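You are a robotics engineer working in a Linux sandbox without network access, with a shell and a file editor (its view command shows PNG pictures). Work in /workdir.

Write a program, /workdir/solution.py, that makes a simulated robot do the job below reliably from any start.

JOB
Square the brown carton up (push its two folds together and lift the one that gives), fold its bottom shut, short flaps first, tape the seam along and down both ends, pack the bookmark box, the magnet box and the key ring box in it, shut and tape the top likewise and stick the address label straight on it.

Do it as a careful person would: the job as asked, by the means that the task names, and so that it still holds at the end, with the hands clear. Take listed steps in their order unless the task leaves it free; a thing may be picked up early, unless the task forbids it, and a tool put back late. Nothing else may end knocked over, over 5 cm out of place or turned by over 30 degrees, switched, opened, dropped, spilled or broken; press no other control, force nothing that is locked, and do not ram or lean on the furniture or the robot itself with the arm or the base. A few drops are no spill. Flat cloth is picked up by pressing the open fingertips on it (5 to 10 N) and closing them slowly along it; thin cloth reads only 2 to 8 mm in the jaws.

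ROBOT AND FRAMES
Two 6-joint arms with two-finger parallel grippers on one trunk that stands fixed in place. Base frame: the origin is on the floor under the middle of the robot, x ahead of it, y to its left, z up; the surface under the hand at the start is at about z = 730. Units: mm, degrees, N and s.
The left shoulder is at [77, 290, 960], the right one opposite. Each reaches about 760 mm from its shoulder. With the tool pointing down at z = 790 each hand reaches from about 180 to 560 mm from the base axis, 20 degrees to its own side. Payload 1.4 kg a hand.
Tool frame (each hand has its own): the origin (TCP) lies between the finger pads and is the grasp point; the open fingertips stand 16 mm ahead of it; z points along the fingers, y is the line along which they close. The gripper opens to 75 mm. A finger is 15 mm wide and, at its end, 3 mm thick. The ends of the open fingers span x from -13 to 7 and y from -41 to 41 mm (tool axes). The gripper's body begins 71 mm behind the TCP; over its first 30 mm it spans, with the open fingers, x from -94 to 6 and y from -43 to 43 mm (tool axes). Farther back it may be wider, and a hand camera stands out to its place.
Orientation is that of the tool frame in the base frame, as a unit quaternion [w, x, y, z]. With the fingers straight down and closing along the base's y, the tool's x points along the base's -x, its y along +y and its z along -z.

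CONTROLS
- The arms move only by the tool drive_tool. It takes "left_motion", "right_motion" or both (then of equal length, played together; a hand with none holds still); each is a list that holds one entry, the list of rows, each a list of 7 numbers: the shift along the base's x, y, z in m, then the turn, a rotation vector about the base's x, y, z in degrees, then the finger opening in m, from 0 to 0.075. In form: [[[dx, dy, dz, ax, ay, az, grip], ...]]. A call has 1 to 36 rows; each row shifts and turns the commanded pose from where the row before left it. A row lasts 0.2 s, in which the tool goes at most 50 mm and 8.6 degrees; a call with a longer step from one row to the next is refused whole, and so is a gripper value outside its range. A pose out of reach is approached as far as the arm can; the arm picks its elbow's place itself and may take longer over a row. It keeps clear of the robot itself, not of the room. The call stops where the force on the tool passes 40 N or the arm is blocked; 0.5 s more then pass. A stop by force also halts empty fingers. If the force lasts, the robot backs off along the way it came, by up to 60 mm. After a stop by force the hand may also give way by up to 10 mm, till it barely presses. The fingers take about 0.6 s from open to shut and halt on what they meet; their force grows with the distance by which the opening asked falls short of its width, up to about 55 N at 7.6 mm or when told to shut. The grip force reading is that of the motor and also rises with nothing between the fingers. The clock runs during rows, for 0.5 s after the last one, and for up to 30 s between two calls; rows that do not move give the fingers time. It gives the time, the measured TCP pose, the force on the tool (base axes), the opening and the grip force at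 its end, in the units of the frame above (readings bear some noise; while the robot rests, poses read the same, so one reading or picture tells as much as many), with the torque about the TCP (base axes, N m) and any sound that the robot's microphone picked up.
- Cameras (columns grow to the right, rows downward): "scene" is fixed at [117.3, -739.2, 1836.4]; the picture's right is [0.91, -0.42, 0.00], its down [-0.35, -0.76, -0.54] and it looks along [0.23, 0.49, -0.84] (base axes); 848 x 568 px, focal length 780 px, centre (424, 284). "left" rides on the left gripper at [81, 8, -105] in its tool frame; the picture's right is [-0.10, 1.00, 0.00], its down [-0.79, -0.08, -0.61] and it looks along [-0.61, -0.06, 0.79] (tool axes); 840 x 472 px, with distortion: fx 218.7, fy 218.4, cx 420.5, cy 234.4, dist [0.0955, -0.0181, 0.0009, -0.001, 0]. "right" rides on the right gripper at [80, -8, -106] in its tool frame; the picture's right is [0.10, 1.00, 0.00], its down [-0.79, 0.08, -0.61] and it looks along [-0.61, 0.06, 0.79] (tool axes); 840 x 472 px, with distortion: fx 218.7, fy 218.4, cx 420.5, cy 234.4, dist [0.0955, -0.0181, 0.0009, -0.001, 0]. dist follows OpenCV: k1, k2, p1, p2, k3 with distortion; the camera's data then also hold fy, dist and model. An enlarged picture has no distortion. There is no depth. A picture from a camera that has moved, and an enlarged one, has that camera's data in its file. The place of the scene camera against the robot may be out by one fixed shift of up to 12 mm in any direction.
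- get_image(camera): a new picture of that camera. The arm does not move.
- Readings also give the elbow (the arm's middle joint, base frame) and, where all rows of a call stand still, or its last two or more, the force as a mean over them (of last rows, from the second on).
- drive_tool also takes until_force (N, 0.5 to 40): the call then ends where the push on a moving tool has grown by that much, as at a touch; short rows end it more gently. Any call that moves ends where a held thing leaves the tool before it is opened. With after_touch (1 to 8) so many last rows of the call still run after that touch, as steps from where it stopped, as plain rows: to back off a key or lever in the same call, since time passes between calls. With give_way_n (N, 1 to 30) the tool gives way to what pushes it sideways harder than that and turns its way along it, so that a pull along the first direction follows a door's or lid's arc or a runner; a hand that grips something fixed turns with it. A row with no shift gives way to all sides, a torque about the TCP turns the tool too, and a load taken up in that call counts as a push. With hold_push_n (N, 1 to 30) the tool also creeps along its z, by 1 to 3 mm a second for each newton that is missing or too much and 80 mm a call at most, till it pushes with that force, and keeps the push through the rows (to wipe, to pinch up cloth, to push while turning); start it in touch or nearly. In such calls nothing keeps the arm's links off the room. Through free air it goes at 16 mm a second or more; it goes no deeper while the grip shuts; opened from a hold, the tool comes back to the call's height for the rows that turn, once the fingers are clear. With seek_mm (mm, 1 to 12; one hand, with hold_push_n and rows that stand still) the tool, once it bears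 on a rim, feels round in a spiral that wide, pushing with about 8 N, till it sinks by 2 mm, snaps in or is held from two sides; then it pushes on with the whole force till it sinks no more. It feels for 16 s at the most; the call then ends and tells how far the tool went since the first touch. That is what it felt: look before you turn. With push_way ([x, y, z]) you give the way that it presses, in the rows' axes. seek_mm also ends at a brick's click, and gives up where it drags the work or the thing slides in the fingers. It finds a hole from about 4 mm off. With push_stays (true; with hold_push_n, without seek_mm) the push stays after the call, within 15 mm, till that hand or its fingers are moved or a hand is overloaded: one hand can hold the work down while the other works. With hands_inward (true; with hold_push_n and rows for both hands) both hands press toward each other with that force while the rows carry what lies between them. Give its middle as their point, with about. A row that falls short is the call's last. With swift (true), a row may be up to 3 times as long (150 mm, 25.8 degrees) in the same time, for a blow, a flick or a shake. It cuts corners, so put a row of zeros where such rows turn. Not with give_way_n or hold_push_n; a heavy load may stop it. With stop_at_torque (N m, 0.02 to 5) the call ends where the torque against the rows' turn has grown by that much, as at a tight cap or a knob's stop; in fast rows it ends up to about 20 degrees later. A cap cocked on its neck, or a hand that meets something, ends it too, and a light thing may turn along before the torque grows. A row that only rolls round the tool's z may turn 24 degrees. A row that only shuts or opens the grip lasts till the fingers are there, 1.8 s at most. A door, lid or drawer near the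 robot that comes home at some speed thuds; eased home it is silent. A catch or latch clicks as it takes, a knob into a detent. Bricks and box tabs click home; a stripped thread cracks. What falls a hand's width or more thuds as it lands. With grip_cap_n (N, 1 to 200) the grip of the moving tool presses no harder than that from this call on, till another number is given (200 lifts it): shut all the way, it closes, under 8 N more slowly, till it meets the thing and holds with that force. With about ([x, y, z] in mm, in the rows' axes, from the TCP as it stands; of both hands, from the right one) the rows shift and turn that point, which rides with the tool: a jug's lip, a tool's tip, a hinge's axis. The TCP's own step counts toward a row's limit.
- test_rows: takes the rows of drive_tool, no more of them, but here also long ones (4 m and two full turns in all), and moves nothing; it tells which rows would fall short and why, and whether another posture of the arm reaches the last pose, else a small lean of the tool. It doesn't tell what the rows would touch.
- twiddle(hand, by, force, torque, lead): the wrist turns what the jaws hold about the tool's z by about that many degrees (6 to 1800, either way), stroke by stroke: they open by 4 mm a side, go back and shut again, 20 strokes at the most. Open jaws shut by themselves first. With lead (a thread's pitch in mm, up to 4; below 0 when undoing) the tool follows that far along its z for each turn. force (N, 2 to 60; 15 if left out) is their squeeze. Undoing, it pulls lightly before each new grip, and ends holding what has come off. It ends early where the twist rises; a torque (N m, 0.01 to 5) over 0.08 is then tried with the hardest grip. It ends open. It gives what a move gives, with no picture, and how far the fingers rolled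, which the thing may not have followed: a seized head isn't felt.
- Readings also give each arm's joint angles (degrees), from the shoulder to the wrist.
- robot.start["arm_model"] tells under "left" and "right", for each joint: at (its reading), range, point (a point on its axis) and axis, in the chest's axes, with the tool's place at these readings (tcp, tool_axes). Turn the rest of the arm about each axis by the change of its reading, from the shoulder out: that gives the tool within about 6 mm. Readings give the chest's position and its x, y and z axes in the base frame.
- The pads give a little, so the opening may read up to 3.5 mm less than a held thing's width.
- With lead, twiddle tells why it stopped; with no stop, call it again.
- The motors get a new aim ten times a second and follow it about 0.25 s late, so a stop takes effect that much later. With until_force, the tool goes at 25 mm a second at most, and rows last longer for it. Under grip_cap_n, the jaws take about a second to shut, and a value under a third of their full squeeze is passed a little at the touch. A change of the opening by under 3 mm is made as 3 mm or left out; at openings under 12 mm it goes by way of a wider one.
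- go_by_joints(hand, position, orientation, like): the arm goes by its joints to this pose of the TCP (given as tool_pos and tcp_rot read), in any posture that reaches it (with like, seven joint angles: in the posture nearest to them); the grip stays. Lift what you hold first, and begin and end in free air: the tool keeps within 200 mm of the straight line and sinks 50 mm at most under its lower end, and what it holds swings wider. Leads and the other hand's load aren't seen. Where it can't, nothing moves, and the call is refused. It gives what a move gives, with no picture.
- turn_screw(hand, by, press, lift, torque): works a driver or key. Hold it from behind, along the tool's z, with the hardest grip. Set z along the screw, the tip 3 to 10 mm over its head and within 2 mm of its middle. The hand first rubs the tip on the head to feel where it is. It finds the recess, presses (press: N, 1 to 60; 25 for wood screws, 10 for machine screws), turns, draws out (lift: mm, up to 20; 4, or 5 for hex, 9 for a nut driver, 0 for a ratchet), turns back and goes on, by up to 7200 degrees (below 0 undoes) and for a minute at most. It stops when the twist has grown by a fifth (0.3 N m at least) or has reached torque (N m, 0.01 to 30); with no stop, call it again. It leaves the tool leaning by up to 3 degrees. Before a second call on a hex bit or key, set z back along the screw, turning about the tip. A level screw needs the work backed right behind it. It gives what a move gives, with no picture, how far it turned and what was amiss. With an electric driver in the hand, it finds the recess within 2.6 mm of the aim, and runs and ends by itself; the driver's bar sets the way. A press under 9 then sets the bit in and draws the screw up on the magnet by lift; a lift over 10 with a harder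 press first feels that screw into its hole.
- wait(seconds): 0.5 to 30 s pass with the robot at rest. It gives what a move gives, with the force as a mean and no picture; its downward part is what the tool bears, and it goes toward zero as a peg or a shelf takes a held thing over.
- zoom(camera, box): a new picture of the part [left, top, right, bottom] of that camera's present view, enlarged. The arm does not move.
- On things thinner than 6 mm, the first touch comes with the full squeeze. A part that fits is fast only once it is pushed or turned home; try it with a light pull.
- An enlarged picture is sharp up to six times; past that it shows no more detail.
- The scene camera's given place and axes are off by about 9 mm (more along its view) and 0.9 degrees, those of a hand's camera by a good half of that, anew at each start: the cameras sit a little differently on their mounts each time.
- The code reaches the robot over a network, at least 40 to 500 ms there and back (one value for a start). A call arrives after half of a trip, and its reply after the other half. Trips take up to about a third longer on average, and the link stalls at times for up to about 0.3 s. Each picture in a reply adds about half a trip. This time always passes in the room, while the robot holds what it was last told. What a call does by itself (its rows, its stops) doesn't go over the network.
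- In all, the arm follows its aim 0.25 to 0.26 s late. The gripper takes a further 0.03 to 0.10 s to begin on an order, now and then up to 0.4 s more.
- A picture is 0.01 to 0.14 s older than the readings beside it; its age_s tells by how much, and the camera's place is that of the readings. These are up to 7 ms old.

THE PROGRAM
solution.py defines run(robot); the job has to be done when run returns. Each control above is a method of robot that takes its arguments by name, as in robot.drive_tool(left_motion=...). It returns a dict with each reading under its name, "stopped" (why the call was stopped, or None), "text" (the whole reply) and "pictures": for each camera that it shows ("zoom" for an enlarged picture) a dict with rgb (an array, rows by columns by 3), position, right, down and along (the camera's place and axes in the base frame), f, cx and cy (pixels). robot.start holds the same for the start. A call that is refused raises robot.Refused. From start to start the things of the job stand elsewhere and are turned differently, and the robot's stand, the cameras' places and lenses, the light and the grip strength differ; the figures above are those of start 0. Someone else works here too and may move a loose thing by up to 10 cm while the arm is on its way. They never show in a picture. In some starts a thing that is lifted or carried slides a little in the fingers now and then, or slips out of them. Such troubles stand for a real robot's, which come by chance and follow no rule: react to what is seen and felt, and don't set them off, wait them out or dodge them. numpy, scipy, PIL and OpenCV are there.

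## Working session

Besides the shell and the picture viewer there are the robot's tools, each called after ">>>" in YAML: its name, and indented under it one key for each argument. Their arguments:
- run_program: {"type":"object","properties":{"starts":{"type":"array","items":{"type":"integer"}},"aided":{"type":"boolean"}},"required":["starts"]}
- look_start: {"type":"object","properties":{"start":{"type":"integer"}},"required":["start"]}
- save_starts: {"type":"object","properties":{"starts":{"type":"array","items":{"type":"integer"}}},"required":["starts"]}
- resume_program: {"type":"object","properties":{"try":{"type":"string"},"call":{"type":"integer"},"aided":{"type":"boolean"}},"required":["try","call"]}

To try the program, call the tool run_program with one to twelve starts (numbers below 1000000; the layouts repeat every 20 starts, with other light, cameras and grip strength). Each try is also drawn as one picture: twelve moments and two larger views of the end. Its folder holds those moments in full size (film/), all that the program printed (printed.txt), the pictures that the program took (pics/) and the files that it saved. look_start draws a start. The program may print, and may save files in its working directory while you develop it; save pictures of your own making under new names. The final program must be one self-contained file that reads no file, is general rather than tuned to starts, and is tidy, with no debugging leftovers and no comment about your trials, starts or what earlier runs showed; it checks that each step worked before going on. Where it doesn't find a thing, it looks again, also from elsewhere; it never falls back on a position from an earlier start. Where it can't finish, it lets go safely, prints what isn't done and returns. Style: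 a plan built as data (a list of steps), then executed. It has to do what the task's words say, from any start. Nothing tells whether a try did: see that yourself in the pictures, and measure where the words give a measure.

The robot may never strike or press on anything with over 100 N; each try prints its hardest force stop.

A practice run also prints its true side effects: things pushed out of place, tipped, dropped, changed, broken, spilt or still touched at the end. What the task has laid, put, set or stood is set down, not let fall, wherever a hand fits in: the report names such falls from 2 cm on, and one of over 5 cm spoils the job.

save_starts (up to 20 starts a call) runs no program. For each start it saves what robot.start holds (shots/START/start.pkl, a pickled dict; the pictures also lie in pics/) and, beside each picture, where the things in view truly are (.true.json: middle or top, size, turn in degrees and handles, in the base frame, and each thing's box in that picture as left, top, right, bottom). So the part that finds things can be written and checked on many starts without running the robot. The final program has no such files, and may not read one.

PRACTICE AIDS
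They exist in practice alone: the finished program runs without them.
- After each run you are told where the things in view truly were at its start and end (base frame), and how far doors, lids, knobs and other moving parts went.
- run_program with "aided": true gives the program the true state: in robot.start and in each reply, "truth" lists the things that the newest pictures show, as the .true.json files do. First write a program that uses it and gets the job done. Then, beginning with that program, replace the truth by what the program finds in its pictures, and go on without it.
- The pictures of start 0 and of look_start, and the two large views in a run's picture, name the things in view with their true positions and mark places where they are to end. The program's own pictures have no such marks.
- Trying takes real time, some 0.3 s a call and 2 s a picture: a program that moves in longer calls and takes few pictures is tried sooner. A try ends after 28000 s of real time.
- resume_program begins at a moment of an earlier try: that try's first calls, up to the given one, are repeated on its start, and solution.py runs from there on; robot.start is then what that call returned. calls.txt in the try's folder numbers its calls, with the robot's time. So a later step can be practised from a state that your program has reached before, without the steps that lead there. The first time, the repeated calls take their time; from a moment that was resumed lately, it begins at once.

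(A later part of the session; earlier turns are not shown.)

View /workdir/w/a.png

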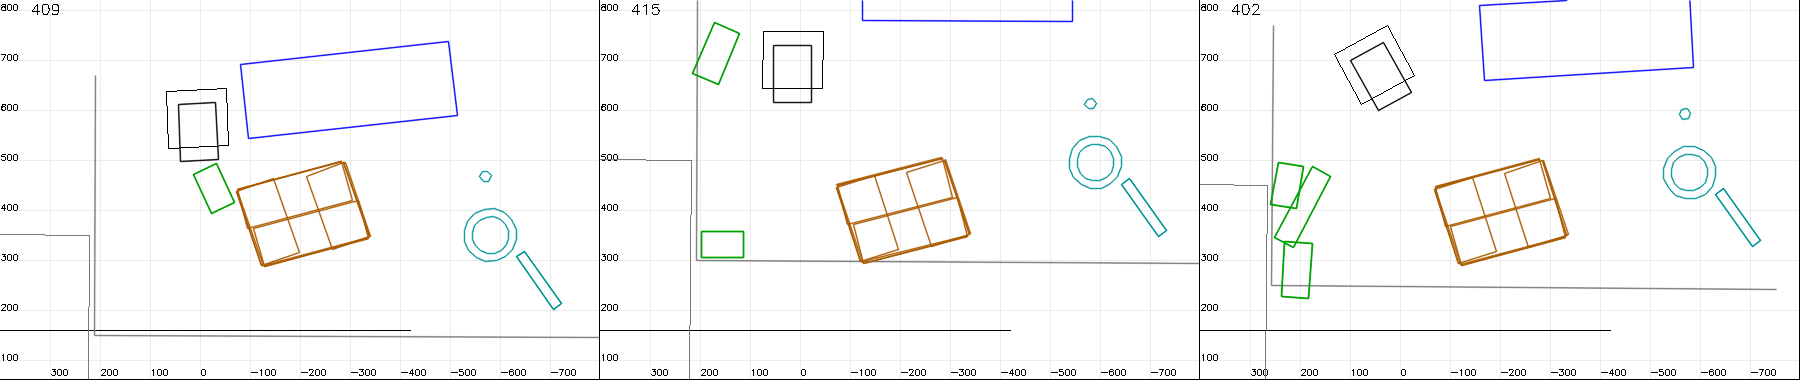

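```bash
cd /workdir/dev; W=150 ./T 110_start402 0 | head -60; W=150 ./T 110_start402 1 | grep -v "set_down\|lift_off" | head -60
```

```text
== 0 find the things
#3 survey/t L[510,-16,975] F[-1,3,-1] g75 c[456,-206,736] w2 b:0,0,0,0 t:0,?,0,0
#5 survey/t L[509,-43,968] F[2,-1,0] g75 
#7 survey/t L[463,-15,955] F[1,0,-2] g75 
#9 survey/t L[363,-32,924] F[2,0,-1] g75 
#11 survey/t L[438,20,951] F[-2,1,-1] g75 
#13 survey/t L[268,318,953] F[1,2,0] g75 
#15 survey/t L[433,48,958] F[-3,0,0] g75 
#17 survey/t L[227,0,1044] F[0,-1,0] g75 
#19 survey/t L[214,141,1077] F[0,0,0] g75 
#28 survey/t R[484,-173,926] F[0,-1,1] g75 c[456,-206,736] w2 b:0,0,0,0
#30 survey/t R[413,-336,902] F[0,1,1] g75 
#32 survey/t R[457,-293,933] F[-2,1,0] g75 
#34 survey/t R[404,-185,915] F[-1,0,0] g75 
#36 survey/t R[526,-330,985] F[1,0,0] g75 
#38 survey/t R[461,-134,992] F[0,0,0] g75 
#40 survey/t R[377,-151,993] F[-1,1,1] g75 
#42 survey/t R[527,4,944] F[-2,-2,-1] g75 
#44 survey/t R[343,-207,998] F[0,1,1] g75 
  see label p25 m1.00/1320 [656,39,805] y29 err[-15,-5,0] -0.3 
  see bookmark p25 m0.54/2160 [256,-619,742] y-90 err[-149,-820,0] 26.7 REJECTED
  see magnet p25 m0.96/2304 [485,86,746] y6 err[-13,-3,0] -0.7 
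  see key p25 m0.96/1296 [297,6,744] y3 err[-13,-2,0] 0.2 
  see tape p25 m0.80/5103 [462,-527,759] y6 err[-19,-2,0] -0.1 
  see carton p25 m0.90/9776 [441,-208,738] y-11 err[-15,-2,2]~2 sh3 fl[0,0,0,0] 
  see bookmark p31 m0.45/3612 [257,-517,742] y-90 err[-148,-718,0] 26.8 REJECTED
PRINT Trying to find the things: the bookmark box can't be found.
#73 free_hands:3508 
#74 survey/t L[510,-15,972] F[-2,1,0] g75 
#75 survey/t L[511,-17,973] F[0,0,1] g75 
#77 survey/t L[509,-44,969] F[1,-2,1] g75 
#79 survey/t L[464,-18,955] F[1,-1,0] g75 
#80 survey/t L[460,-17,957] F[1,0,-1] g75 
#82 survey/t L[361,-32,926] F[1,0,-1] g75 
#84 survey/t L[436,19,955] F[-2,1,0] g75 
#85 survey/t L[437,21,948] F[3,-1,0] g75 
#87 survey/t L[265,320,952] F[0,0,1] g75 
#89 survey/t L[433,48,957] F[-2,1,0] g75 
#91 survey/t L[227,0,1041] F[0,-1,0] g75 
#93 survey/t L[213,141,1076] F[0,0,0] g75 
#102 survey/t R[481,-172,926] F[-1,-2,0] g75 
#103 survey/t R[487,-173,926] F[1,0,0] g75 
#105 survey/t R[416,-337,901] F[-1,0,1] g75 
#106 survey/t R[413,-336,902] F[0,-1,-1] g75 
#108 survey/t R[457,-294,935] F[-1,0,0] g75 
#109 survey/t R[457,-293,932] F[-2,0,1] g75 
#111 survey/t R[404,-185,912] F[-1,-1,0] g75 
#113 survey/t R[526,-330,985] F[2,0,1] g75 
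#114 survey/t R[527,-330,988] F[1,0,-1] g75 
#116 survey/t R[461,-135,994] F[1,0,-1] g75 
#117 survey/t R[460,-134,995] F[0,0,2] g75 
#119 survey/t R[378,-151,993] F[0,0,0] g75 
#120 survey/t R[376,-152,993] F[0,-1,0] g75 
#122 survey/t R[527,3,946] F[0,1,0] g75 
#124 survey/t R[343,-210,1000] F[0,0,1] g75 
  see label p56 m0.98/1512 [654,39,805] y29 err[-17,-5,0] 0.3 
  see bookmark p56 m0.64/2112 [256,-541,742] y-90 err[-149,-742,0] 27.1 
  see magnet p56 m0.89/2688 [485,85,746] y6 err[-13,-4,0] -0.6 
  see key p56 m0.98/1164 [297,6,744] y3 err[-13,-2,0] -0.2 
  see tape p56 m0.75/5508 [462,-528,759] y6 err[-19,-3,0] -0.1 
== 1 set the boxes aside
  see magnet p57 m0.99/504 [498,88,746] y7 err[0,-1,0] -0.3 
#139 pick_box/m L[511,91,776] F[-3,0,1] g75 
#142 pick_box/m L[513,90,735] F[0,1,0] g75 
#143 pick_box/g L[513,89,735] F[0,0,4] g54 
#145 move_box/t L[429,145,799] F[2,0,-2] g54 
#146 move_box/t L[307,205,786] F[1,0,-1] g54 
#152 move_box/g L[312,204,813] F[-1,0,0] g73 
  see magnet p58 m0.50/504 [285,207,746] y1 err[-1,0,-12] 1.4 REJECTED
  see magnet p59 m0.66/624 [283,203,746] y-3 err[-3,-4,-12] -3.4 REJECTED
  see magnet p59 m0.58/624 [283,208,776] y-2 err[-3,1,18] -2.1 REJECTED
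  see magnet p60 m0.64/1236 [283,203,746] y-2 err[-3,-4,-12] -2.2 REJECTED
  see magnet p60 m0.60/1236 [281,211,776] y-7 err[-5,4,18] -7.0 REJECTED
  see magnet p61 m0.54/1800 [283,204,746] y-2 err[-3,-3,-12] -1.9 REJECTED
  see magnet p61 m0.57/1776 [283,223,788] y-9 err[-3,16,30] -9.5 REJECTED
  see magnet p62 m0.59/2352 [301,201,746] y-2 err[15,-6,-12] -2.4 REJECTED
  see magnet p62 m0.60/2172 [280,207,776] y-3 err[-6,0,18] -3.5 REJECTED
  see magnet p63 m0.60/2520 [283,203,746] y-2 err[-3,-4,-12] -2.4 REJECTED
  see magnet p63 m0.64/2496 [281,207,776] y-3 err[-5,0,18] -3.2 
  see key p64 m0.58/456 [296,-21,744] y1 err[-1,16,0] -1.6 REJECTED
  see key p65 m0.49/468 [294,-12,744] y4 err[-3,25,0] 1.4 REJECTED
  see key p65 m0.97/468 [296,-41,744] y3 err[-1,-4,0] -0.5 
PRINT About to set the boxes aside: the key ring box has moved.
  see key p66 m0.94/408 [297,-38,744] y3 err[0,-1,0] -0.2 
#173 pick_box/m L[293,-38,771] F[1,0,0] g70 
#175 pick_box/m L[295,-40,738] F[0,0,1] g70 
#177 pick_box/g L[294,-38,735] F[0,1,1] g51 
#179 move_box/t L[397,87,786] F[1,0,-1] g51 
#180 move_box/t L[440,215,788] F[2,-1,-1] g51 
#186 move_box/g L[442,217,812] F[0,0,0] g74 
  see key p67 m0.66/408 [450,227,744] y-10 err[0,2,-15] -0.8 
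  see bookmark p68 m0.53/468 [271,-510,742] y-90 err[-134,-707,0] 26.6 REJECTED
  see bookmark p69 m0.68/684 [260,-535,742] y-90 err[-145,-732,0] 26.9 REJECTED
  see bookmark p69 m0.74/684 [260,-653,742] y-90 err[-145,-850,0] 26.5 REJECTED
  see bookmark p70 m0.50/1020 [260,-531,742] y-90 err[-145,-728,0] 26.7 REJECTED
  see bookmark p70 m0.55/816 [240,-485,783] y-90 err[-165,-682,41] 26.8 REJECTED
  see bookmark p71 m0.38/1692 [260,-540,742] y-90 err[-145,-737,0] 26.8 REJECTED
  see bookmark p71 m0.48/1968 [297,-626,796] y93 err[-108,-823,54] 30.1 REJECTED
  see bookmark p72 m0.38/1692 [260,-540,742] y-90 err[-145,-737,0] 26.8 REJECTED
  see bookmark p72 m0.59/2340 [310,-624,781] y87 err[-95,-821,39] 24.0 REJECTED
  see bookmark p73 m0.34/2064 [268,-532,742] y-90 err[-137,-729,0] 27.0 REJECTED
  see bookmark p73 m0.92/600 [407,195,742] y-28 err[2,-2,0] -1.2 
PRINT About to set the boxes aside: the bookmark box has moved.
== 1 done call 200 cpu 28
```

```bash
cd /workdir; sed -n '/^def table_tints/,/^def find_gun/p' fin/e_find.py; grep -n "BOXES =" -A4 fin/*.py
```

```text
def table_tints(views):
    """For each camera: how it renders the colour of the table."""
    sheet, tints = from_above(TABLE_Z, 10, 520, 310, 150, -650), {}
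    for hand in HANDS:
        colours = np.vstack([c[valid] for view, c, valid in colours_from_above(views, sheet) if view.hand == hand])
        tints[hand] = np.median(colours[colours[:, 0] > np.median(colours[:, 0])], 0)
    return tints


def coloured(hue):
    """A test for one colour, given as its difference from the table's."""
    def likeness(colours):
        return np.clip(2 - 2.5 * np.linalg.norm(colours[..., 1:] - hue, axis=-1) / norm(hue), 0, 1)
    return likeness


def white_on_dark(colours):
    return np.clip(colours[..., 0] + 0.6, -0.7, 0.7) * coloured(vec(-0.14, -0.26))(colours)


def spot(views, tints, z, likeness, shapes, yaws, near=None, step=3):
    """Where shapes (outline and weight, the later ones on top) best cover a colour, seen from above."""
    sheet = from_above(z, step, left=560)
    total = count = 0
    for view, colours, valid in colours_from_above(views, sheet):
        total, count = total + likeness(colours - tints[view.hand]) * valid, count + valid
    image, points = (total / np.maximum(count, 1)).astype("f4"), sheet_points(sheet)
    allowed = True if near is None else np.linalg.norm(points[..., :2] - near[:2], axis=-1) < 170
    radius = int(max(np.linalg.norm(np.array(outline)[:, 0, :2], axis=1).max() for outline, _ in shapes) / step) + 2

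    def answer(yaw):
        kernel = np.zeros((2 * radius + 1,) * 2, "f4")
        for outline, weight in shapes:
            corners = radius - (np.array(outline)[:, 0] @ rz(yaw).T)[:, 1::-1] / step
            cv2.fillPoly(kernel, [np.round(corners * 8).astype("i4")], weight, shift=3)
        cover = cv2.filter2D(image, -1, kernel / kernel[kernel > 0].sum(), borderType=cv2.BORDER_CONSTANT) * allowed
        return float(cover.max()), points.reshape(-1, 3)[cover.argmax()], yaw

    return max(map(answer, yaws), key=lambda result: result[0])


BOXES = {"bookmark box": ((160, 42, 24), vec(-0.34, -0.05)),
         "magnet box": ((110, 55, 32), vec(-0.06, 0.17)),
         "key ring box": ((85, 52, 28), vec(0.18, -0.37))}
TEAL = vec(-0.8, -0.25)
NEARBY = {"x": 7, "y": 7, "yaw": 6}


def find_box(name, views, tints, others, near=None, floor=TABLE_Z):
    size, hue = BOXES[name]
    shapes = [(rectangle(0, 0, size[0] / 2 + 12, size[1] / 2 + 12, 0), -0.5), (rectangle(0, 0, size[0] / 2, size[1] / 2, 0), 1)]
    cover, place, yaw = spot(views, tints, floor + 0.7 * size[2], coloured(hue), shapes, range(-90, 90, 15), near)
    box = Box(at_height(place, floor + size[2] / 2), rz(yaw), size)
    return locate(box, views, others, {"x": 21, "y": 21, "yaw": 90}) if cover > 0.2 else Fit(box, 0, 0)


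def lacks_colour(box, hue, views, tints, others):
    """Whether the views show the top of a fitted box in another colour than its own."""
    length, width, height = vec(*box.size) / 2
    points = np.array([[box.at(x * length, y * width, height) for x in np.linspace(-0.85, 0.85, 12)]
                       for y in np.linspace(-0.7, 0.7, 5)])
    likeness = []
    for view in views:
        colours, valid = view.sample(view.colours(), points)
        valid &= ~hidden(view.centre, points.reshape(-1, 3), others).reshape(valid.shape)
        likeness += list(coloured(hue)(colours[valid] - tints[view.hand]))
    return len(likeness) > 5 and np.mean(likeness) < 0.13


def find_fallen_box(box, views, others):
    """Looks round a poor fit for the box on its side, on top of something, or propped against it."""
    fits = []
    for width, height in itertools.permutations(box.size[1:]):
        flat = Box(at_height(box.centre, box.floor + height / 2), rz(box.yaw), (box.size[0], width, height))
        fits.append(locate(flat, views, others, {"x": 21, "y": 21, "yaw": 18}))
        for rise, pitch, roll in ((12, 0, 0), (28, 0, 0), (20, 17, 0), (20, -17, 0), (12, 0, 30), (12, 0, -30)):
            guess = flat.varied("z", rise).varied("pitch", pitch).varied("roll", roll)
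            fit = locate(guess, views, others, {"x": 28, "y": 28, "yaw": 18}, ("z", "pitch", "roll"))
            if fit.thing.floor > flat.floor + 6:
                fits.append(fit._replace(match=fit.match - 0.04))
    return max(fits, key=worth)


def find_gun(views, tints, others):
fin/e_find.py:181:BOXES = {"bookmark box": ((160, 42, 24), vec(-0.34, -0.05)),
fin/e_find.py-182-         "magnet box": ((110, 55, 32), vec(-0.06, 0.17)),
fin/e_find.py-183-         "key ring box": ((85, 52, 28), vec(0.18, -0.37))}
fin/e_find.py-184-TEAL = vec(-0.8, -0.25)
fin/e_find.py-185-NEARBY = {"x": 7, "y": 7, "yaw": 6}
```

```bash
cd /workdir/dev; cat > q2.py <<'E'
from off import *
print=builtins.print
run=sys.argv[1]; name=sys.argv[2]+' box'
job=obj(run,'state01'); M=metas(run)
V=views_of(run,job.rig,list(range(25)))
ov=[V[k] for k in (9,10,11,21,22,23,24)]
size,hue=BOXES[name]; z=TABLE_Z+0.7*size[2]
sheet=from_above(z,3,left=560); total=count=0; ims=[]
for view,colours,valid in colours_from_above(ov,sheet):
    l=coloured(hue)(colours-job.tints[view.hand])*valid; total=total+l; count=count+valid
im=(total/np.maximum(count,1)*255).astype('u1'); print(im.shape,job.tints)
T=true_things(int(run.split('start')[1])); print({k:v.get('middle') for k,v in T.items() if 'box' in k})
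I=[cv2.resize(v.rgb,(560,315),interpolation=cv2.INTER_AREA) for v in (ov[0],ov[1],ov[2],ov[3],ov[6])]+[cv2.resize(np.dstack([im]*3),(560,315))]
save(tile(I,3))
t=[v for k,v in T.items() if name in k][0]
for v in ov:
    P=np.array([[vec(*t['middle'])+(d*cos_sin(t['turn'] if 'turn' in t else 0)[0],d*cos_sin(t.get('turn',0))[1],12) for d in (-50,-25,0,25,50)]])
    c,ok=v.sample(v.colours(),P); print(v.hand,ok.sum(),(c[ok]-job.tints[v.hand]).round(2).tolist())
print(t)
E
python3 q2.py 110_start402 bookmark; sed -n '/def colours(/,/^$/p' ../fin/c_sight.py;  sed -n '/^def from_above/,/^def table_tints/p' ../fin/e_find.py | head -60
```

```text
(243, 440) {'left': array([4.9, 0.2, 0.3], dtype=float32), 'right': array([5.1, 0.3, 0.4], dtype=float32)}
{'bookmark box': None, 'magnet box': None, 'key ring box': None}
    def colours(self):
        """Logarithms of brightness, of red over green and of green over blue."""
        red, green, blue = cv2.split(np.log(self.rgb.astype("f4") + 8))
        return cv2.merge([cv2.GaussianBlur(layer, (0, 0), blur)
                          for layer, blur in (((red + green + blue) / 3, 0.9), (red - green, 1.4), (green - blue, 1.4))])
Traceback (most recent call last):
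  File "/workdir/dev/q2.py", line 17, in <module>
    P=np.array([[vec(*t['middle'])+(d*cos_sin(t['turn'] if 'turn' in t else 0)[0],d*cos_sin(t.get('turn',0))[1],12) for d in (-50,-25,0,25,50)]])
                      ~^^^^^^^^^^
KeyError: 'middle'
```

View /workdir/w/a.png

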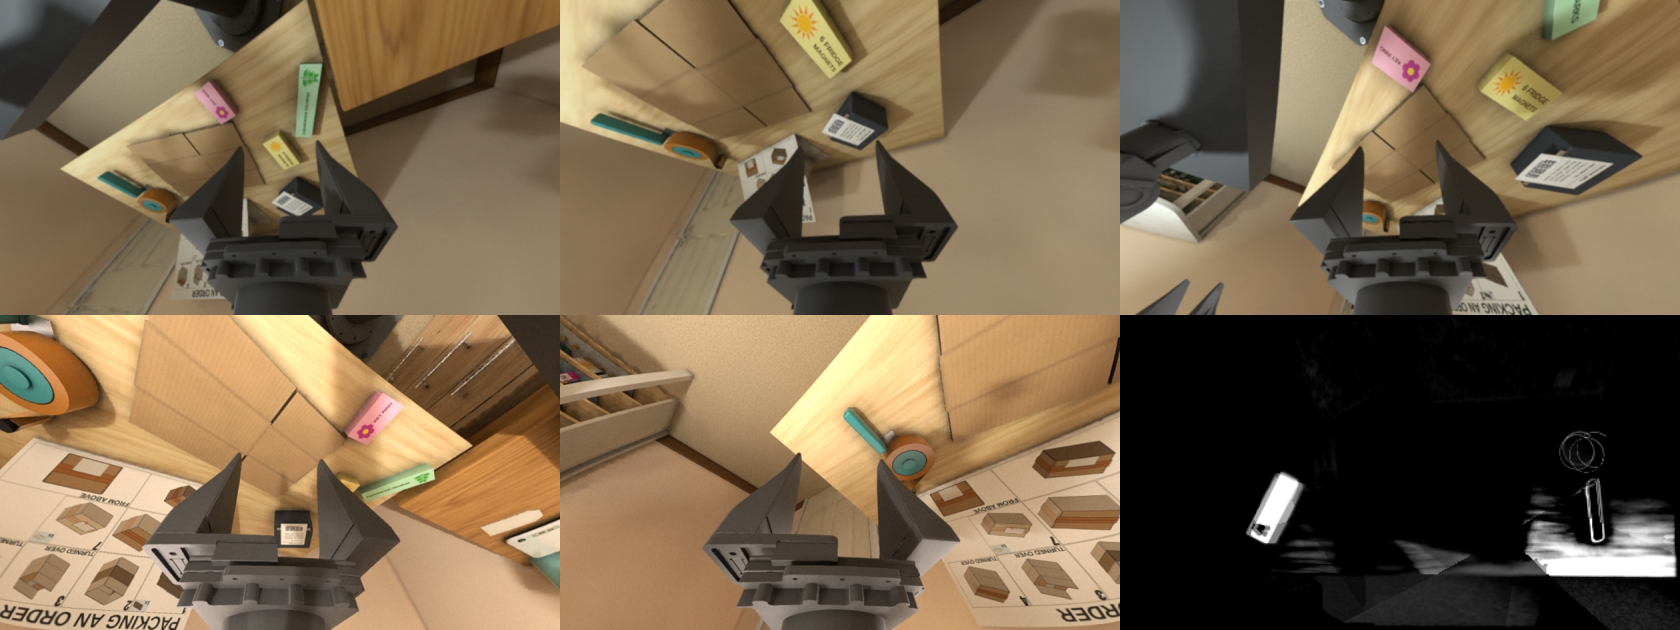

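```bash
cd /workdir; sed -n '/^def find_gun/,$p' fin/e_find.py; grep -n "spot(" fin/*.py; sed -n '/^def best/,/^$/p' fin/a_geometry.py; sed -n '/^def worth/,/^$/p' fin/e_find.py; sed -n '/^def locate/,/^def table_tints/p' fin/e_find.py; grep -n "def colours_from_above" -A12 fin/*.py
```

```text
def find_gun(views, tints, others):
    """Looks for the gun on either of its sides, and standing on the rim of its roll."""
    fits = []
    for over, side, height in ((FACE_UP, 1, 50), (FACE_DOWN, -1, 42)):
        hub = GUN_HUB[0], side * GUN_HUB[1]
        shapes = [(circle(*hub, 50, 0), -1), (circle(*hub, 36, 0), 1), (rectangle(-88, -17 * side, 64, 13, 0), 1)]
        shapes += [(loop(*(vec(x, -y, 0) for x, y in GUN_PLATE)), -0.5)] * (over == FACE_DOWN)
        cover, place, yaw = spot(views, tints, TABLE_Z + height, coloured(TEAL), shapes, range(-180, 180, 5))
        gun = resting_gun(place, yaw, over)
        fits.append(locate(gun, views, others, {"x": 21, "y": 21, "yaw": 18}) if cover > 0.08 else Fit(gun, 0, 0))
    if max(fit.match for fit in fits) < 0.7:
        fits += [locate(resting_gun(fit.thing.centre, fit.thing.yaw, ON_RIM), views, others, {"x": 49, "y": 49, "yaw": 36})
                 for fit in fits if fit.seen]
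    return max(fits, key=worth)


def find_feeder(views, tints, others, near=None):
    shapes = [(rectangle(25, 0, 59, 60, 0), -1.5), (rectangle(0, 0, *LABEL_HALF, 0), 1)]
    cover, place, yaw = spot(views, tints, TABLE_Z + 75, white_on_dark, shapes, range(-80, 81, 5), near)
    feeder = Feeder(place, rz(yaw))
    return locate(feeder, views, others, NEARBY) if cover > 0.2 else Fit(feeder, 0, 0)


def find_leaflet(views, face):
    """Fits the leaflet's outline, starting from points on its face."""
    middle = np.median(face, 0)
    normal = np.linalg.svd(face - face.mean(0), full_matrices=False)[2][2]
    rotation = rz(wrap(heading(normal), 0, 180))
    foot = middle - rotation @ ry(30)[:, 2] * (middle[2] - TABLE_Z) / cos_sin(30)[0]
    options = [Leaflet(foot + rotation @ (0, shift, 0), rotation) for shift in range(-140, 141, 8)]
    fits = [refine(leaflet, views, ROBOT_BODY, (), (4,)) for leaflet in options]
    return refine(max(fits, key=lambda fit: fit.match).thing, views, ROBOT_BODY, ("x", "y", "z", "yaw"))


def find_table(views, others):
    return locate(Table(vec(200, 270, TABLE_Z), np.eye(3)), views, others, {"x": 160, "y": 140}, ["yaw"])


def likely_shapes(carton):
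    """What may have become of the carton when it was left to itself."""
    if not carton.upright:
        return [carton] if carton.under > 45 else [carton.sheared(shear) for shear in (FLAT_SHEAR, 14, 30, 46, 62, 80)]
    loose = carton.sprung()
    shapes = [carton] + [loose] * (loose.flaps != carton.flaps)
    if carton.under < 45 and carton.flap("far") < 25:
        shapes += [replace(loose, shear=shear).placed(carton.centre, carton.yaw + (carton.shear - shear) / 2)
                   for shear in (52, 64, 76, 88, 102) if abs(shear - carton.shear) > 6]
    return shapes


def find_carton(guesses, views, others):
    """Looks widely round the guesses, whatever the carton's shear and flaps may have become."""
    fits = [locate(shape, views, others, {"x": 112, "y": 112, "yaw": 30}, ["shear"])
            for guess in guesses for shape in likely_shapes(guess)]
    carton = max(fits, key=worth).thing
    if carton.upright and not carton.taped:
        for side in ("near", "far", *HANDS):
            if side in carton.creased and (side not in HANDS or carton.flap("far") < 25):
                carton = locate(carton.folded(**{side: 42}), views, others, {side: 48}).thing
        fits.append(locate(carton, views, others, {**NEARBY, "shear": 12}, SIDES))
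    return max(fits, key=worth)


def find_flat_carton(views, others):
    carton = Carton(vec(400, -240, 0), ry(-90), FLAT_SHEAR).resting()
    return locate(carton, views, others, {"x": 170, "y": 190, "yaw": 50})
fin/e_find.py:160:def spot(views, tints, z, likeness, shapes, yaws, near=None, step=3):
fin/e_find.py:191:    cover, place, yaw = spot(views, tints, floor + 0.7 * size[2], coloured(hue), shapes, range(-90, 90, 15), near)
fin/e_find.py:230:        cover, place, yaw = spot(views, tints, TABLE_Z + height, coloured(TEAL), shapes, range(-180, 180, 5))
fin/e_find.py:241:    cover, place, yaw = spot(views, tints, TABLE_Z + 75, white_on_dark, shapes, range(-80, 81, 5), near)
fin/k_turn.py:65:def turning_spot(job, target):
fin/k_turn.py:151:    needed, spot = min(3, turning_ease(job, target, -5) - 5), turning_spot(job, target)
def best(options, score, enough=math.inf):
    """The best option and its score; score(option, floor) may give up below the floor."""
    winner, floor = None, -math.inf
    for option in options:
        value = score(option, floor)
        if value > floor:
            winner, floor = option, value
            if floor >= enough:
                break
    return winner, floor

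def worth(fit):
    return (fit.match - 0.3) * fit.seen if fit.seen else -math.inf

def locate(thing, views, others, spans, free=()):
    """The best fit of a thing within the spans; the values named in free are only refined."""
    names = list(dict.fromkeys([*spans, *free]))
    fits = [refine(rough, views, others, names) for rough in rough_fits(thing, views, others, spans)]
    return max(fits, key=worth)


def colours_from_above(views, sheet):
    """Each view's colours on a level sheet, and where it looks down on that steeply enough."""
    points = sheet_points(sheet)
    for view in views:
        colours, valid = view.sample(view.colours(), points)
        valid &= unit(view.centre - points)[..., 2] > 0.5
        valid &= ~hidden(view.centre, points.reshape(-1, 3), ROBOT_BODY).reshape(valid.shape)
        yield view, colours, valid


def table_tints(views):
fin/e_find.py:130:def colours_from_above(views, sheet):
fin/e_find.py-131-    """Each view's colours on a level sheet, and where it looks down on that steeply enough."""
fin/e_find.py-132-    points = sheet_points(sheet)
fin/e_find.py-133-    for view in views:
fin/e_find.py-134-        colours, valid = view.sample(view.colours(), points)
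fin/e_find.py-135-        valid &= unit(view.centre - points)[..., 2] > 0.5
fin/e_find.py-136-        valid &= ~hidden(view.centre, points.reshape(-1, 3), ROBOT_BODY).reshape(valid.shape)
fin/e_find.py-137-        yield view, colours, valid
fin/e_find.py-138-
fin/e_find.py-139-
fin/e_find.py-140-def table_tints(views):
fin/e_find.py-141-    """For each camera: how it renders the colour of the table."""
fin/e_find.py-142-    sheet, tints = from_above(TABLE_Z, 10, 520, 310, 150, -650), {}
```

```bash
cd /workdir; grep -h "^  see \(bookmark\|magnet\|key\|label\|tape\|carton\) p25 " runs/{09,10,11}*/log.txt | awk '{split($4,a,"/"); m=substr(a[1],2); n[$2]++; v[$2]=v[$2]" "m} END{for(k in n) print k,n[k],v[k]}' | python3 -c "
import sys
for l in sys.stdin:
    w=l.split(); v=sorted(map(float,w[2:])); print(w[0],w[1],v[:12],v[len(v)//2])"; ls -d runs/{09,10,11}*/views.pkl | wc -l
```

```text
tape 112 [0.64, 0.68, 0.69, 0.71, 0.71, 0.72, 0.72, 0.72, 0.72, 0.73, 0.73, 0.73] 0.79
key 112 [0.61, 0.75, 0.77, 0.83, 0.85, 0.85, 0.86, 0.86, 0.86, 0.87, 0.87, 0.87] 0.95
magnet 112 [0.66, 0.66, 0.73, 0.77, 0.77, 0.78, 0.78, 0.78, 0.81, 0.81, 0.81, 0.82] 0.92
carton 112 [0.73, 0.75, 0.76, 0.76, 0.77, 0.77, 0.78, 0.78, 0.81, 0.81, 0.81, 0.82] 0.88
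bookmark 112 [0.54, 0.63, 0.66, 0.73, 0.74, 0.75, 0.77, 0.78, 0.79, 0.81, 0.82, 0.82] 0.94
label 112 [0.62, 0.73, 0.73, 0.76, 0.78, 0.79, 0.8, 0.82, 0.84, 0.84, 0.85, 0.85] 0.96
115
```

```bash
cd /workdir; grep "^  see \(bookmark\|magnet\|key\|label\|tape\|carton\) p25 " runs/{09,10,11}*/log.txt | awk '{split($5,a,"/"); m=substr(a[1],2); if (m+0<0.70 || (m+0<0.78 && $3!="tape")) print}' | cut -c6-140; echo; grep -c "can't be found" runs/{09,10,11}*/printed.txt | grep -v ":0"
```

```text
090_start0/log.txt:  see label p25 m0.62/1428 [687,118,805] y-22 err[7,5,0] 0.8 REJECTED
090_start0/log.txt:  see magnet p25 m0.66/2844 [498,53,746] y-18 err[-1,3,0] -0.0 
090_start0/log.txt:  see key p25 m0.61/1392 [338,78,744] y-60 err[-3,0,0] 0.9 REJECTED
090_start0/log.txt:  see tape p25 m0.68/4527 [523,-545,759] y19 err[-2,0,0] -0.6 
090_start0/log.txt:  see carton p25 m0.73/7472 [399,-218,738] y16 err[3,0,2]~2 sh3 fl[0,0,0,0] 
090_start11/log.txt:  see bookmark p25 m0.73/2268 [480,163,742] y4 err[-2,-3,0] 0.1 
091_start1/log.txt:  see label p25 m0.73/1524 [525,87,805] y-18 err[10,0,0] 0.1 
091_start15/log.txt:  see bookmark p25 m0.66/2100 [483,126,742] y-10 err[4,-1,0] 0.3 
091_start15/log.txt:  see key p25 m0.77/1788 [435,18,744] y-2 err[3,-2,0] -0.3 
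091_start15/log.txt:  see tape p25 m0.69/3618 [531,-630,759] y9 err[-3,-4,0] -1.4 
091_start15/log.txt:  see carton p25 m0.76/9088 [503,-303,738] y1 err[3,-3,2]~2 sh3 fl[0,0,0,0] 
091_start17/log.txt:  see key p25 m0.75/1380 [353,124,744] y-40 err[-11,1,0] 2.4 
091_start17/log.txt:  see tape p25 m0.64/3807 [447,-583,759] y16 err[-10,0,0] 0.3 
091_start19/log.txt:  see label p25 m0.73/1128 [700,151,805] y23 err[10,-2,0] 0.1 
094_start5/log.txt:  see magnet p25 m0.77/2148 [323,-20,746] y-78 err[-1,2,0] 0.4 
097_start20/log.txt:  see magnet p25 m0.73/2748 [495,51,746] y-18 err[-4,1,0] -0.2 
097_start20/log.txt:  see carton p25 m0.77/7520 [392,-214,738] y16 err[-4,4,2]~2 sh3 fl[0,0,0,0] 
097_start27/log.txt:  see bookmark p25 m0.74/1668 [455,276,742] y51 err[-4,-3,0] -0.3 
097_start30/log.txt:  see label p25 m0.76/1416 [582,117,805] y-0 err[7,-3,0] -0.2 
098_start23/log.txt:  see magnet p25 m0.77/2400 [400,-11,746] y-2 err[9,-3,0] -0.3 
099_start0/log.txt:  see magnet p25 m0.66/2832 [497,51,746] y-18 err[-2,1,0] -0.3 
099_start0/log.txt:  see carton p25 m0.75/7392 [394,-216,738] y15 err[-3,2,2]~2 sh3 fl[0,0,0,0] 
100_start47/log.txt:  see bookmark p25 m0.75/1848 [453,274,742] y50 err[-6,-5,0] -0.8 
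100_start57/log.txt:  see carton p25 m0.76/7840 [479,-276,738] y13 err[-8,1,2]~2 sh3 fl[0,0,0,0] 
100_start58/log.txt:  see bookmark p25 m0.77/1128 [260,139,742] y-31 err[-4,-3,0] -1.1 
101_start60/log.txt:  see carton p25 m0.77/7792 [393,-216,738] y15 err[-4,3,2]~2 sh3 fl[0,0,0,0] 
103_start84/log.txt:  see bookmark p25 m0.63/1368 [254,107,742] y64 err[-4,1,0] -0.4 
110_start402/log.txt:  see bookmark p25 m0.54/2160 [256,-619,742] y-90 err[-149,-820,0] 26.7 REJECTED
```

```bash
cd /workdir/dev; cat > q3.py <<'E'
from off import *
print=builtins.print
import re
runs=sorted(os.path.dirname(f).split('/')[-1] for f in glob.glob('/workdir/runs/*/views.pkl') if int(f.split('/')[3][:3])>=97)[int(sys.argv[1])::2]
out=[]
for run in runs:
    try:
        job=obj(run,'state01'); ov=views_of(run,job.rig,[9,10,11,21,22,23,24])
    except Exception as e: continue
    log=open(rundir(run)+'/log.txt').read()
    if '== 0' not in log: continue
    for name,(size,hue) in BOXES.items():
        m=re.search(rf'see {name.split()[0]} p25 \S+ \[(\S+?),(\S+?),\S+\] \S+ err\[(\S+?),(\S+?),',log); true=vec(float(m[1])-float(m[3]),float(m[2])-float(m[4]))
        sheet=from_above(TABLE_Z+0.7*size[2],3,left=560); total=count=0
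        for view,colours,valid in colours_from_above(ov,sheet):
            total=total+coloured(hue)(colours-job.tints[view.hand])*valid; count=count+valid
        image=(total/np.maximum(count,1)).astype('f4'); d=np.linalg.norm(sheet_points(sheet)[...,:2]-true,axis=-1); row=[]
        for gap,ring,w in ((0,12,-.5),(0,12,-.8),(6,18,-.7),(9,24,-.6),(9,21,-.8)):
            shapes=[(rectangle(0,0,size[0]/2+ring,size[1]/2+ring,0),w),(rectangle(0,0,size[0]/2+gap,size[1]/2+gap,0),0),(rectangle(0,0,size[0]/2,size[1]/2,0),1)]
            radius=45; C=-9
            for yaw in range(-90,90,15):
                k=np.zeros((2*radius+1,)*2,'f4')
                for o,wt in shapes: cv2.fillPoly(k,[np.round((radius-(np.array(o)[:,0]@rz(yaw).T)[:,1::-1]/3)*8).astype('i4')],wt,shift=3)
                C=np.maximum(C,cv2.filter2D(image,-1,k/k[k>0].sum(),borderType=cv2.BORDER_CONSTANT))
            row.append((C[d<30].max(),C[d>110].max()))
        out.append((run,name,row))
pickle.dump(out,open(f'/tmp/off/q3_{sys.argv[1]}.p','wb'))
E
(python3 q3.py 0 & python3 q3.py 1; wait) 2>&1 | tail -5; python3 -c "
import pickle,numpy as np
O=pickle.load(open('/tmp/off/q3_0.p','rb'))+pickle.load(open('/tmp/off/q3_1.p','rb'))
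for name in ('bookmark box','magnet box','key ring box'):
    A=np.array([r for _,n,r in O if n==name]); R=[r for r,n,_ in O if n==name]
    print(name,len(A))
    for v in range(A.shape[1]):
        d=A[:,v,0]-A[:,v,1]; print('  ',v,'true',np.sort(A[:,v,0])[:3].round(2),np.median(A[:,v,0]).round(2),'false',np.sort(A[:,v,1])[-3:].round(2),'diff',np.sort(d)[:4].round(2),[R[i] for i in np.argsort(d)[:2]])
"
```

```text
bookmark box 78
   0 true [0.72 0.72 0.72] 0.76 false [0.32 0.32 0.82] diff [-0.08  0.44  0.46  0.47] ['110_start402', '101_start75']
   1 true [0.63 0.63 0.63] 0.69 false [0.29 0.3  0.72] diff [-0.08  0.38  0.41  0.41] ['110_start402', '101_start75']
   2 true [0.74 0.74 0.75] 0.81 false [0.31 0.31 0.78] diff [-0.01  0.45  0.47  0.49] ['110_start402', '101_start75']
   3 true [0.79 0.79 0.8 ] 0.84 false [0.3  0.31 0.78] diff [0.05 0.49 0.52 0.53] ['110_start402', '101_start75']
   4 true [0.76 0.77 0.78] 0.83 false [0.3  0.31 0.76] diff [0.05 0.47 0.5  0.51] ['110_start402', '101_start75']
magnet box 78
   0 true [0.49 0.53 0.53] 0.6 false [0.28 0.29 0.32] diff [0.22 0.24 0.25 0.3 ] ['101_start60', '100_start53']
   1 true [0.41 0.45 0.45] 0.52 false [0.25 0.25 0.28] diff [0.18 0.19 0.22 0.22] ['101_start60', '100_start53']
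   2 true [0.48 0.48 0.51] 0.6 false [0.27 0.28 0.32] diff [0.21 0.23 0.27 0.29] ['100_start53', '101_start60']
   3 true [0.49 0.5  0.51] 0.62 false [0.27 0.27 0.31] diff [0.22 0.26 0.31 0.31] ['100_start53', '101_start60']
   4 true [0.48 0.5  0.51] 0.61 false [0.27 0.27 0.31] diff [0.23 0.24 0.28 0.3 ] ['100_start53', '101_start60']
key ring box 78
   0 true [0.66 0.67 0.67] 0.71 false [0.2  0.21 0.21] diff [0.48 0.49 0.51 0.52] ['103_start85', '102_start85']
   1 true [0.6  0.61 0.61] 0.66 false [0.17 0.19 0.19] diff [0.48 0.48 0.49 0.5 ] ['103_start85', '102_start85']
   2 true [0.71 0.72 0.72] 0.78 false [0.19 0.2  0.21] diff [0.52 0.53 0.55 0.56] ['103_start85', '102_start85']
   3 true [0.76 0.77 0.77] 0.81 false [0.19 0.2  0.21] diff [0.57 0.57 0.58 0.59] ['103_start85', '102_start85']
   4 true [0.74 0.76 0.76] 0.81 false [0.19 0.2  0.2 ] diff [0.56 0.56 0.58 0.59] ['103_start85', '102_start85']
```

```bash
cd /workdir/dev; cat bld; sed -n '/^def run/,$p' hook.py; grep -n "def tip_at" -A5 ../fin/b_rig.py; grep -n "def leaning" -A5 ../fin/a_geometry.py; grep -n "^TIP\b\|^TIP =" ../fin/*.py; ls ../runs/110_start409/state0[0-3]*; grep "== 0 done" ../runs/110_start4*/log.txt; ls x*.py 2>/dev/null | tail -3
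```

```text
#!/usr/bin/env python3
"""bld final | bld [from=RUN:STEP] [stop=STEP] [tries=N] [dev files]"""
import sys,glob,zlib,base64,os,py_compile
src=''.join(open(f).read() for f in sorted(glob.glob('/workdir/fin/[a-z]_*.py'))); o=dict(a.split('=') for a in sys.argv[1:] if '=' in a)
if sys.argv[1:]!=['final']:
    src+='\n\n'
    if 'from' in o:
        r,k=o['from'].split(':'); d=glob.glob(f'/workdir/runs/{r}' if '_' in r else f'/workdir/runs/{r}*')[0]; f=glob.glob(f'{d}/state{int(k):02d}_*.pkl')[0]; call=int(f[:-4].split('_')[-1])
        src+=f'RESUME=({int(k)},{base64.b64encode(zlib.compress(open(f,"rb").read()))!r},{call})\n'; print('resume',os.path.basename(d),call)
    if 'stop' in o: src+=f'STOP={o["stop"]}\n'
    if 'tries' in o: src+=f'DEV_TRIES={o["tries"]}\n'
    for f in ['hook.py']+[a for a in sys.argv[1:] if '=' not in a]: src+=open('/workdir/dev/'+f).read()
open('/workdir/solution.py','w').write(src); py_compile.compile('/workdir/solution.py',doraise=True)
def run(robot):
    global Job
    robot = spy(robot)
    if RESUME:
        job = undump(zlib.decompress(base64.b64decode(RESUME[1]))); RIG[:] = [job.rig]; Job = lambda robot: job; upgrade(job)
        if globals().get('PATCH'): PATCH(job)
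    _run(robot)
56:def tip_at(point, rotation, grip=0.0, at=TIP):
57-    return Aim(point - rotation @ at, rotation, grip, at=at)
58-
59-
60-def balls(hand, links, grip, cargo=None):
61-    """The bulk of an arm, as rows of x, y, z and radius."""
110:def leaning(toward, tilt=0.0, roll=0.0):
111-    """Fingers down, their tips leaning toward a heading; at roll 0 the camera trails."""
112-    return rz(toward) @ ry(180 - tilt) @ rz(roll)
113-
114-
115-def sideways(toward, dip, camera_side):
../fin/a_geometry.py:163:TIP = vec(3, 0, 16)  # the end of the shut fingers, in the tool frame
../runs/110_start409/state01_69.pkl
../runs/110_start409/state02_133.pkl
../runs/110_start409/state03_156.pkl
../runs/110_start402/log.txt:== 0 done call 136 cpu 77
../runs/110_start405/log.txt:== 0 done call 54 cpu 41
../runs/110_start409/log.txt:== 0 done call 69 cpu 41
../runs/110_start413/log.txt:== 0 done call 60 cpu 39
../runs/110_start415/log.txt:== 0 done call 54 cpu 38
../runs/110_start416/log.txt:== 0 done call 54 cpu 40
../runs/110_start417/log.txt:== 0 done call 67 cpu 41
../runs/110_start418/log.txt:== 0 done call 59 cpu 40
x1.py
```

```bash
cd /workdir/dev; cat > e1.py <<'E'
from ed import sub
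sub('e','''def spot(views, tints, z, likeness, shapes, yaws, near=None, step=3):
    """Where shapes (outline and weight, the later ones on top) best cover a colour, seen from above."""''','''def spots(views, tints, z, likeness, shapes, yaws, near=None, step=3):
    """Where shapes (outline and weight, the later ones on top) cover a colour, seen from above: the best place first."""''')
sub('e','''    def answer(yaw):
        kernel''','''    def cover(yaw):
        kernel''')
sub('e','''        cover = cv2.filter2D(image, -1, kernel / kernel[kernel > 0].sum(), borderType=cv2.BORDER_CONSTANT) * allowed
        return float(cover.max()), points.reshape(-1, 3)[cover.argmax()], yaw

    return max(map(answer, yaws), key=lambda result: result[0])
''','''        return cv2.filter2D(image, -1, kernel / kernel[kernel > 0].sum(), borderType=cv2.BORDER_CONSTANT) * allowed

    covers = np.array([cover(yaw) for yaw in yaws])
    while True:
        turn, row, column = np.unravel_index(covers.argmax(), covers.shape)
        yield float(covers[turn, row, column]), points[row, column], yaws[turn]
        covers *= np.linalg.norm(points - points[row, column], axis=-1) > 130
''')
sub('e','''    size, hue = BOXES[name]
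    shapes = [(rectangle(0, 0, size[0] / 2 + 12''','''    """Where glare gives several places the box's colour, its edges decide between them."""
    size, hue = BOXES[name]
    shapes = [(rectangle(0, 0, size[0] / 2 + 12''')
sub('e','''    cover, place, yaw = spot(views, tints, floor + 0.7 * size[2], coloured(hue), shapes, range(-90, 90, 15), near)
    box = Box(at_height(place, floor + size[2] / 2), rz(yaw), size)
    return locate(box, views, others, {"x": 21, "y": 21, "yaw": 90}) if cover > 0.2 else Fit(box, 0, 0)
''','''    found = itertools.islice(spots(views, tints, floor + 0.7 * size[2], coloured(hue), shapes, range(-90, 90, 15), near), 6)
    covers, boxes = zip(*((cover, Box(at_height(place, floor + size[2] / 2), rz(yaw), size)) for cover, place, yaw in found))
    fits = [locate(box, views, others, {"x": 21, "y": 21, "yaw": 90})
            for cover, box in zip(covers, boxes) if cover > max(0.2, 0.7 * covers[0])]
    return max(fits, key=lambda fit: fit.match * min(fit.seen, 250), default=Fit(boxes[0], 0, 0))
''')
sub('e','''        cover, place, yaw = spot(views, tints, TABLE_Z + height, coloured(TEAL), shapes, range(-180, 180, 5))''','''        cover, place, yaw = next(spots(views, tints, TABLE_Z + height, coloured(TEAL), shapes, range(-180, 180, 5)))''')
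sub('e','''    cover, place, yaw = spot(views, tints, TABLE_Z + 75, white_on_dark, shapes, range(-80, 81, 5), near)''','''    cover, place, yaw = next(spots(views, tints, TABLE_Z + 75, white_on_dark, shapes, range(-80, 81, 5), near))''')
E
python3 e1.py; grep -n "\bspots\b" ../fin/*.py | cut -c1-110
```

```text
../fin/b_rig.py:244:            spots = [a.toward(b, share) for a, b in zip(line, line[1:]) for share in np.li
../fin/b_rig.py:245:            nearest = min(spots, key=lambda spot: norm(spot.tcp - arm.sent[0]))
../fin/b_rig.py:392:            spots = [Aim(*arm.pose(a + (b - a) * share), goal.grip) for share in np.linspa
../fin/b_rig.py:394:                                  for u, v in zip(spots, spots[1:])) + 1e-6)
../fin/e_find.py:160:def spots(views, tints, z, likeness, shapes, yaws, near=None, step=3):
../fin/e_find.py:195:    found = itertools.islice(spots(views, tints, floor + 0.7 * size[2], coloured(hue), sh
../fin/e_find.py:236:        cover, place, yaw = next(spots(views, tints, TABLE_Z + height, coloured(TEAL), sh
../fin/e_find.py:247:    cover, place, yaw = next(spots(views, tints, TABLE_Z + 75, white_on_dark, shapes, ran
../fin/g_clear.py:165:    spots = nearest_first(both_ways(18, 7), both_ways(15, 4), (0, 20, 40, 60))
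../fin/g_clear.py:166:    spots = [job.things[name].laid(job.things["table"], vec(350 + x, y, 0), -yaw * SIDE[
../fin/g_clear.py:168:        places = itertools.islice((place for place in spots if job.space(place, name) > 
../fin/g_clear.py:349:    spots = itertools.product(range(280, 480, 20), range(-700, -520, 10), (35, 45, 55))
../fin/g_clear.py:350:    places = sorted((resting_gun(vec(x, y, 0), yaw) for x, y, yaw in spots),
../fin/h_open.py:144:        spots = nearest_first(both_ways(8, 10), both_ways(20, 5), both_ways(4, 3))
../fin/h_open.py:145:        target = choose((job.carton.placed(vec(420 + x, -170 + y, 0), yaw) for x, y, yaw 
../fin/i_fold.py:42:    spots = nearest_first(both_ways(20, 4), both_ways(25, 3), both_ways(8, 2))
../fin/i_fold.py:43:    return choose((square.placed(vec(380 + x, -80 + y, 0), yaw) for x, y, yaw in spots),
../fin/j_tape.py:59:    spots = nearest_first(both_ways(15, 3) + [-60, -70, -80], both_ways(20, 3) + [-80, -10
../fin/j_tape.py:60:    return choose((job.carton.placed(vec(410 + x, -100 + y, 0), 46 + yaw) for x, y, yaw in
../fin/j_tape.py:160:def bare(carton, views, face, spots):
../fin/j_tape.py:161:    """How many of the spots on a face are seen to look no different from the card on eit
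../fin/j_tape.py:162:    points = np.array([[carton.at(*spot) + across * carton.rotation[:, 0] for spot in spo
../fin/j_tape.py:163:    contrast = np.full(len(spots), -np.inf)
../fin/k_turn.py:114:    spots = nearest_first(both_ways(20, 2) + [-60, -80], both_ways(20, 2), both_ways(10, 
../fin/k_turn.py:116:    return [upright.placed(vec(400 + x, -200 + y, 0), yaw - 165) for x, y, yaw in spots]
../fin/k_turn.py:148:    spots = nearest_first(both_ways(15, 2) + [-45, -60, -75], both_ways(20, 2), both_ways
../fin/k_turn.py:149:    target = choose((job.carton.placed(vec(400 + x, -50 + y, 0), 78 + yaw) for x, y, yaw 
../fin/m_label.py:41:    spots = [(free * c - LABEL_HALF[0], free * s + up) for (c, s), up in zip(swing, (45, 
../fin/m_label.py:42:    return [label_lay(carton, hold, *spot) for spot in (*spots, (free - LABEL_HALF[0], 8)
```

```bash
cd /workdir/dev; sed -i 's/\bspots(views/colour_peaks(views/' ../fin/e_find.py; python3 - <<'E'
from ed import sub
sub('e','''    found = itertools.islice(colour_peaks(views, tints, floor + 0.7 * size[2], coloured(hue), shapes, range(-90, 90, 15), near), 6)
    covers, boxes = zip(*((cover, Box(at_height(place, floor + size[2] / 2), rz(yaw), size)) for cover, place, yaw in found))
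''','''    peaks = colour_peaks(views, tints, floor + 0.7 * size[2], coloured(hue), shapes, range(-90, 90, 15), near)
    covers, boxes = zip(*((cover, Box(at_height(place, floor + size[2] / 2), rz(yaw), size))
                          for cover, place, yaw in itertools.islice(peaks, 6)))
''')
E
cat > x2.py <<'E'

def slide_test(job):
    rig=job.rig; name='key ring box'; hand=LEFT; home=job.things[name].centre.copy()
    for tilt,lean,force in ((15,0,5),(45,0,5),(30,0,5),(0,0,5),(-20,0,5),(38,0,5),(15,15,5),(15,-25,5),(0,35,5),(30,20,5),(60,0,5),(45,0,10),(45,0,2.5),(-40,0,5),(0,50,5)):
        box=job.things[name]; d=home-box.centre
        d=unit(at_height(d,0))*30 if norm(d)>12 else vec(*SHIFT,0)
        def on_top(tool): return tip_at(job.things[name].at(0,0,box.size[2]/2+2),tool)
        tool,m=best((rz(h)@rx(lean)@leaning(0,tilt) for h in both_ways(20,9)),lambda t,f: rig.ease([{hand:on_top(t).moved(s).up(u)} for s in (0*d,d) for u in (0,35)],[name],f),25)
        if m<8: print('skip',tilt,lean,m); continue
        try:
            job.approach(name,{hand:on_top(tool).up(35)})
            rig.move({hand:on_top(tool).up(20)}); rig.settle(hand); before=job.things[name]
            touch=rig.feel_down(hand,40,5); there=touch.moved(d)
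            rig.move({hand:touch.pushing(-force*UP)},{hand:there.pushing(-force*UP)},speed=8)
            rig.move({hand:there},{hand:there.up(35)})
            job.find(name,hand,afresh=True)
            print('SLIDE',tilt,lean,force,'z',tool[:,2].round(2).tolist(),'want',d.round().tolist(),'got',(job.things[name].centre-before.centre).round().tolist(),round(job.things[name].yaw-before.yaw))
        except Trouble as e: print('trouble',tilt,lean,e)
PLAN[1]=Step('slide test',slide_test)
E
python3 top.py 110_start415:state01 110_start413:state01 110_start416:state01
```

```text
(no output)
```

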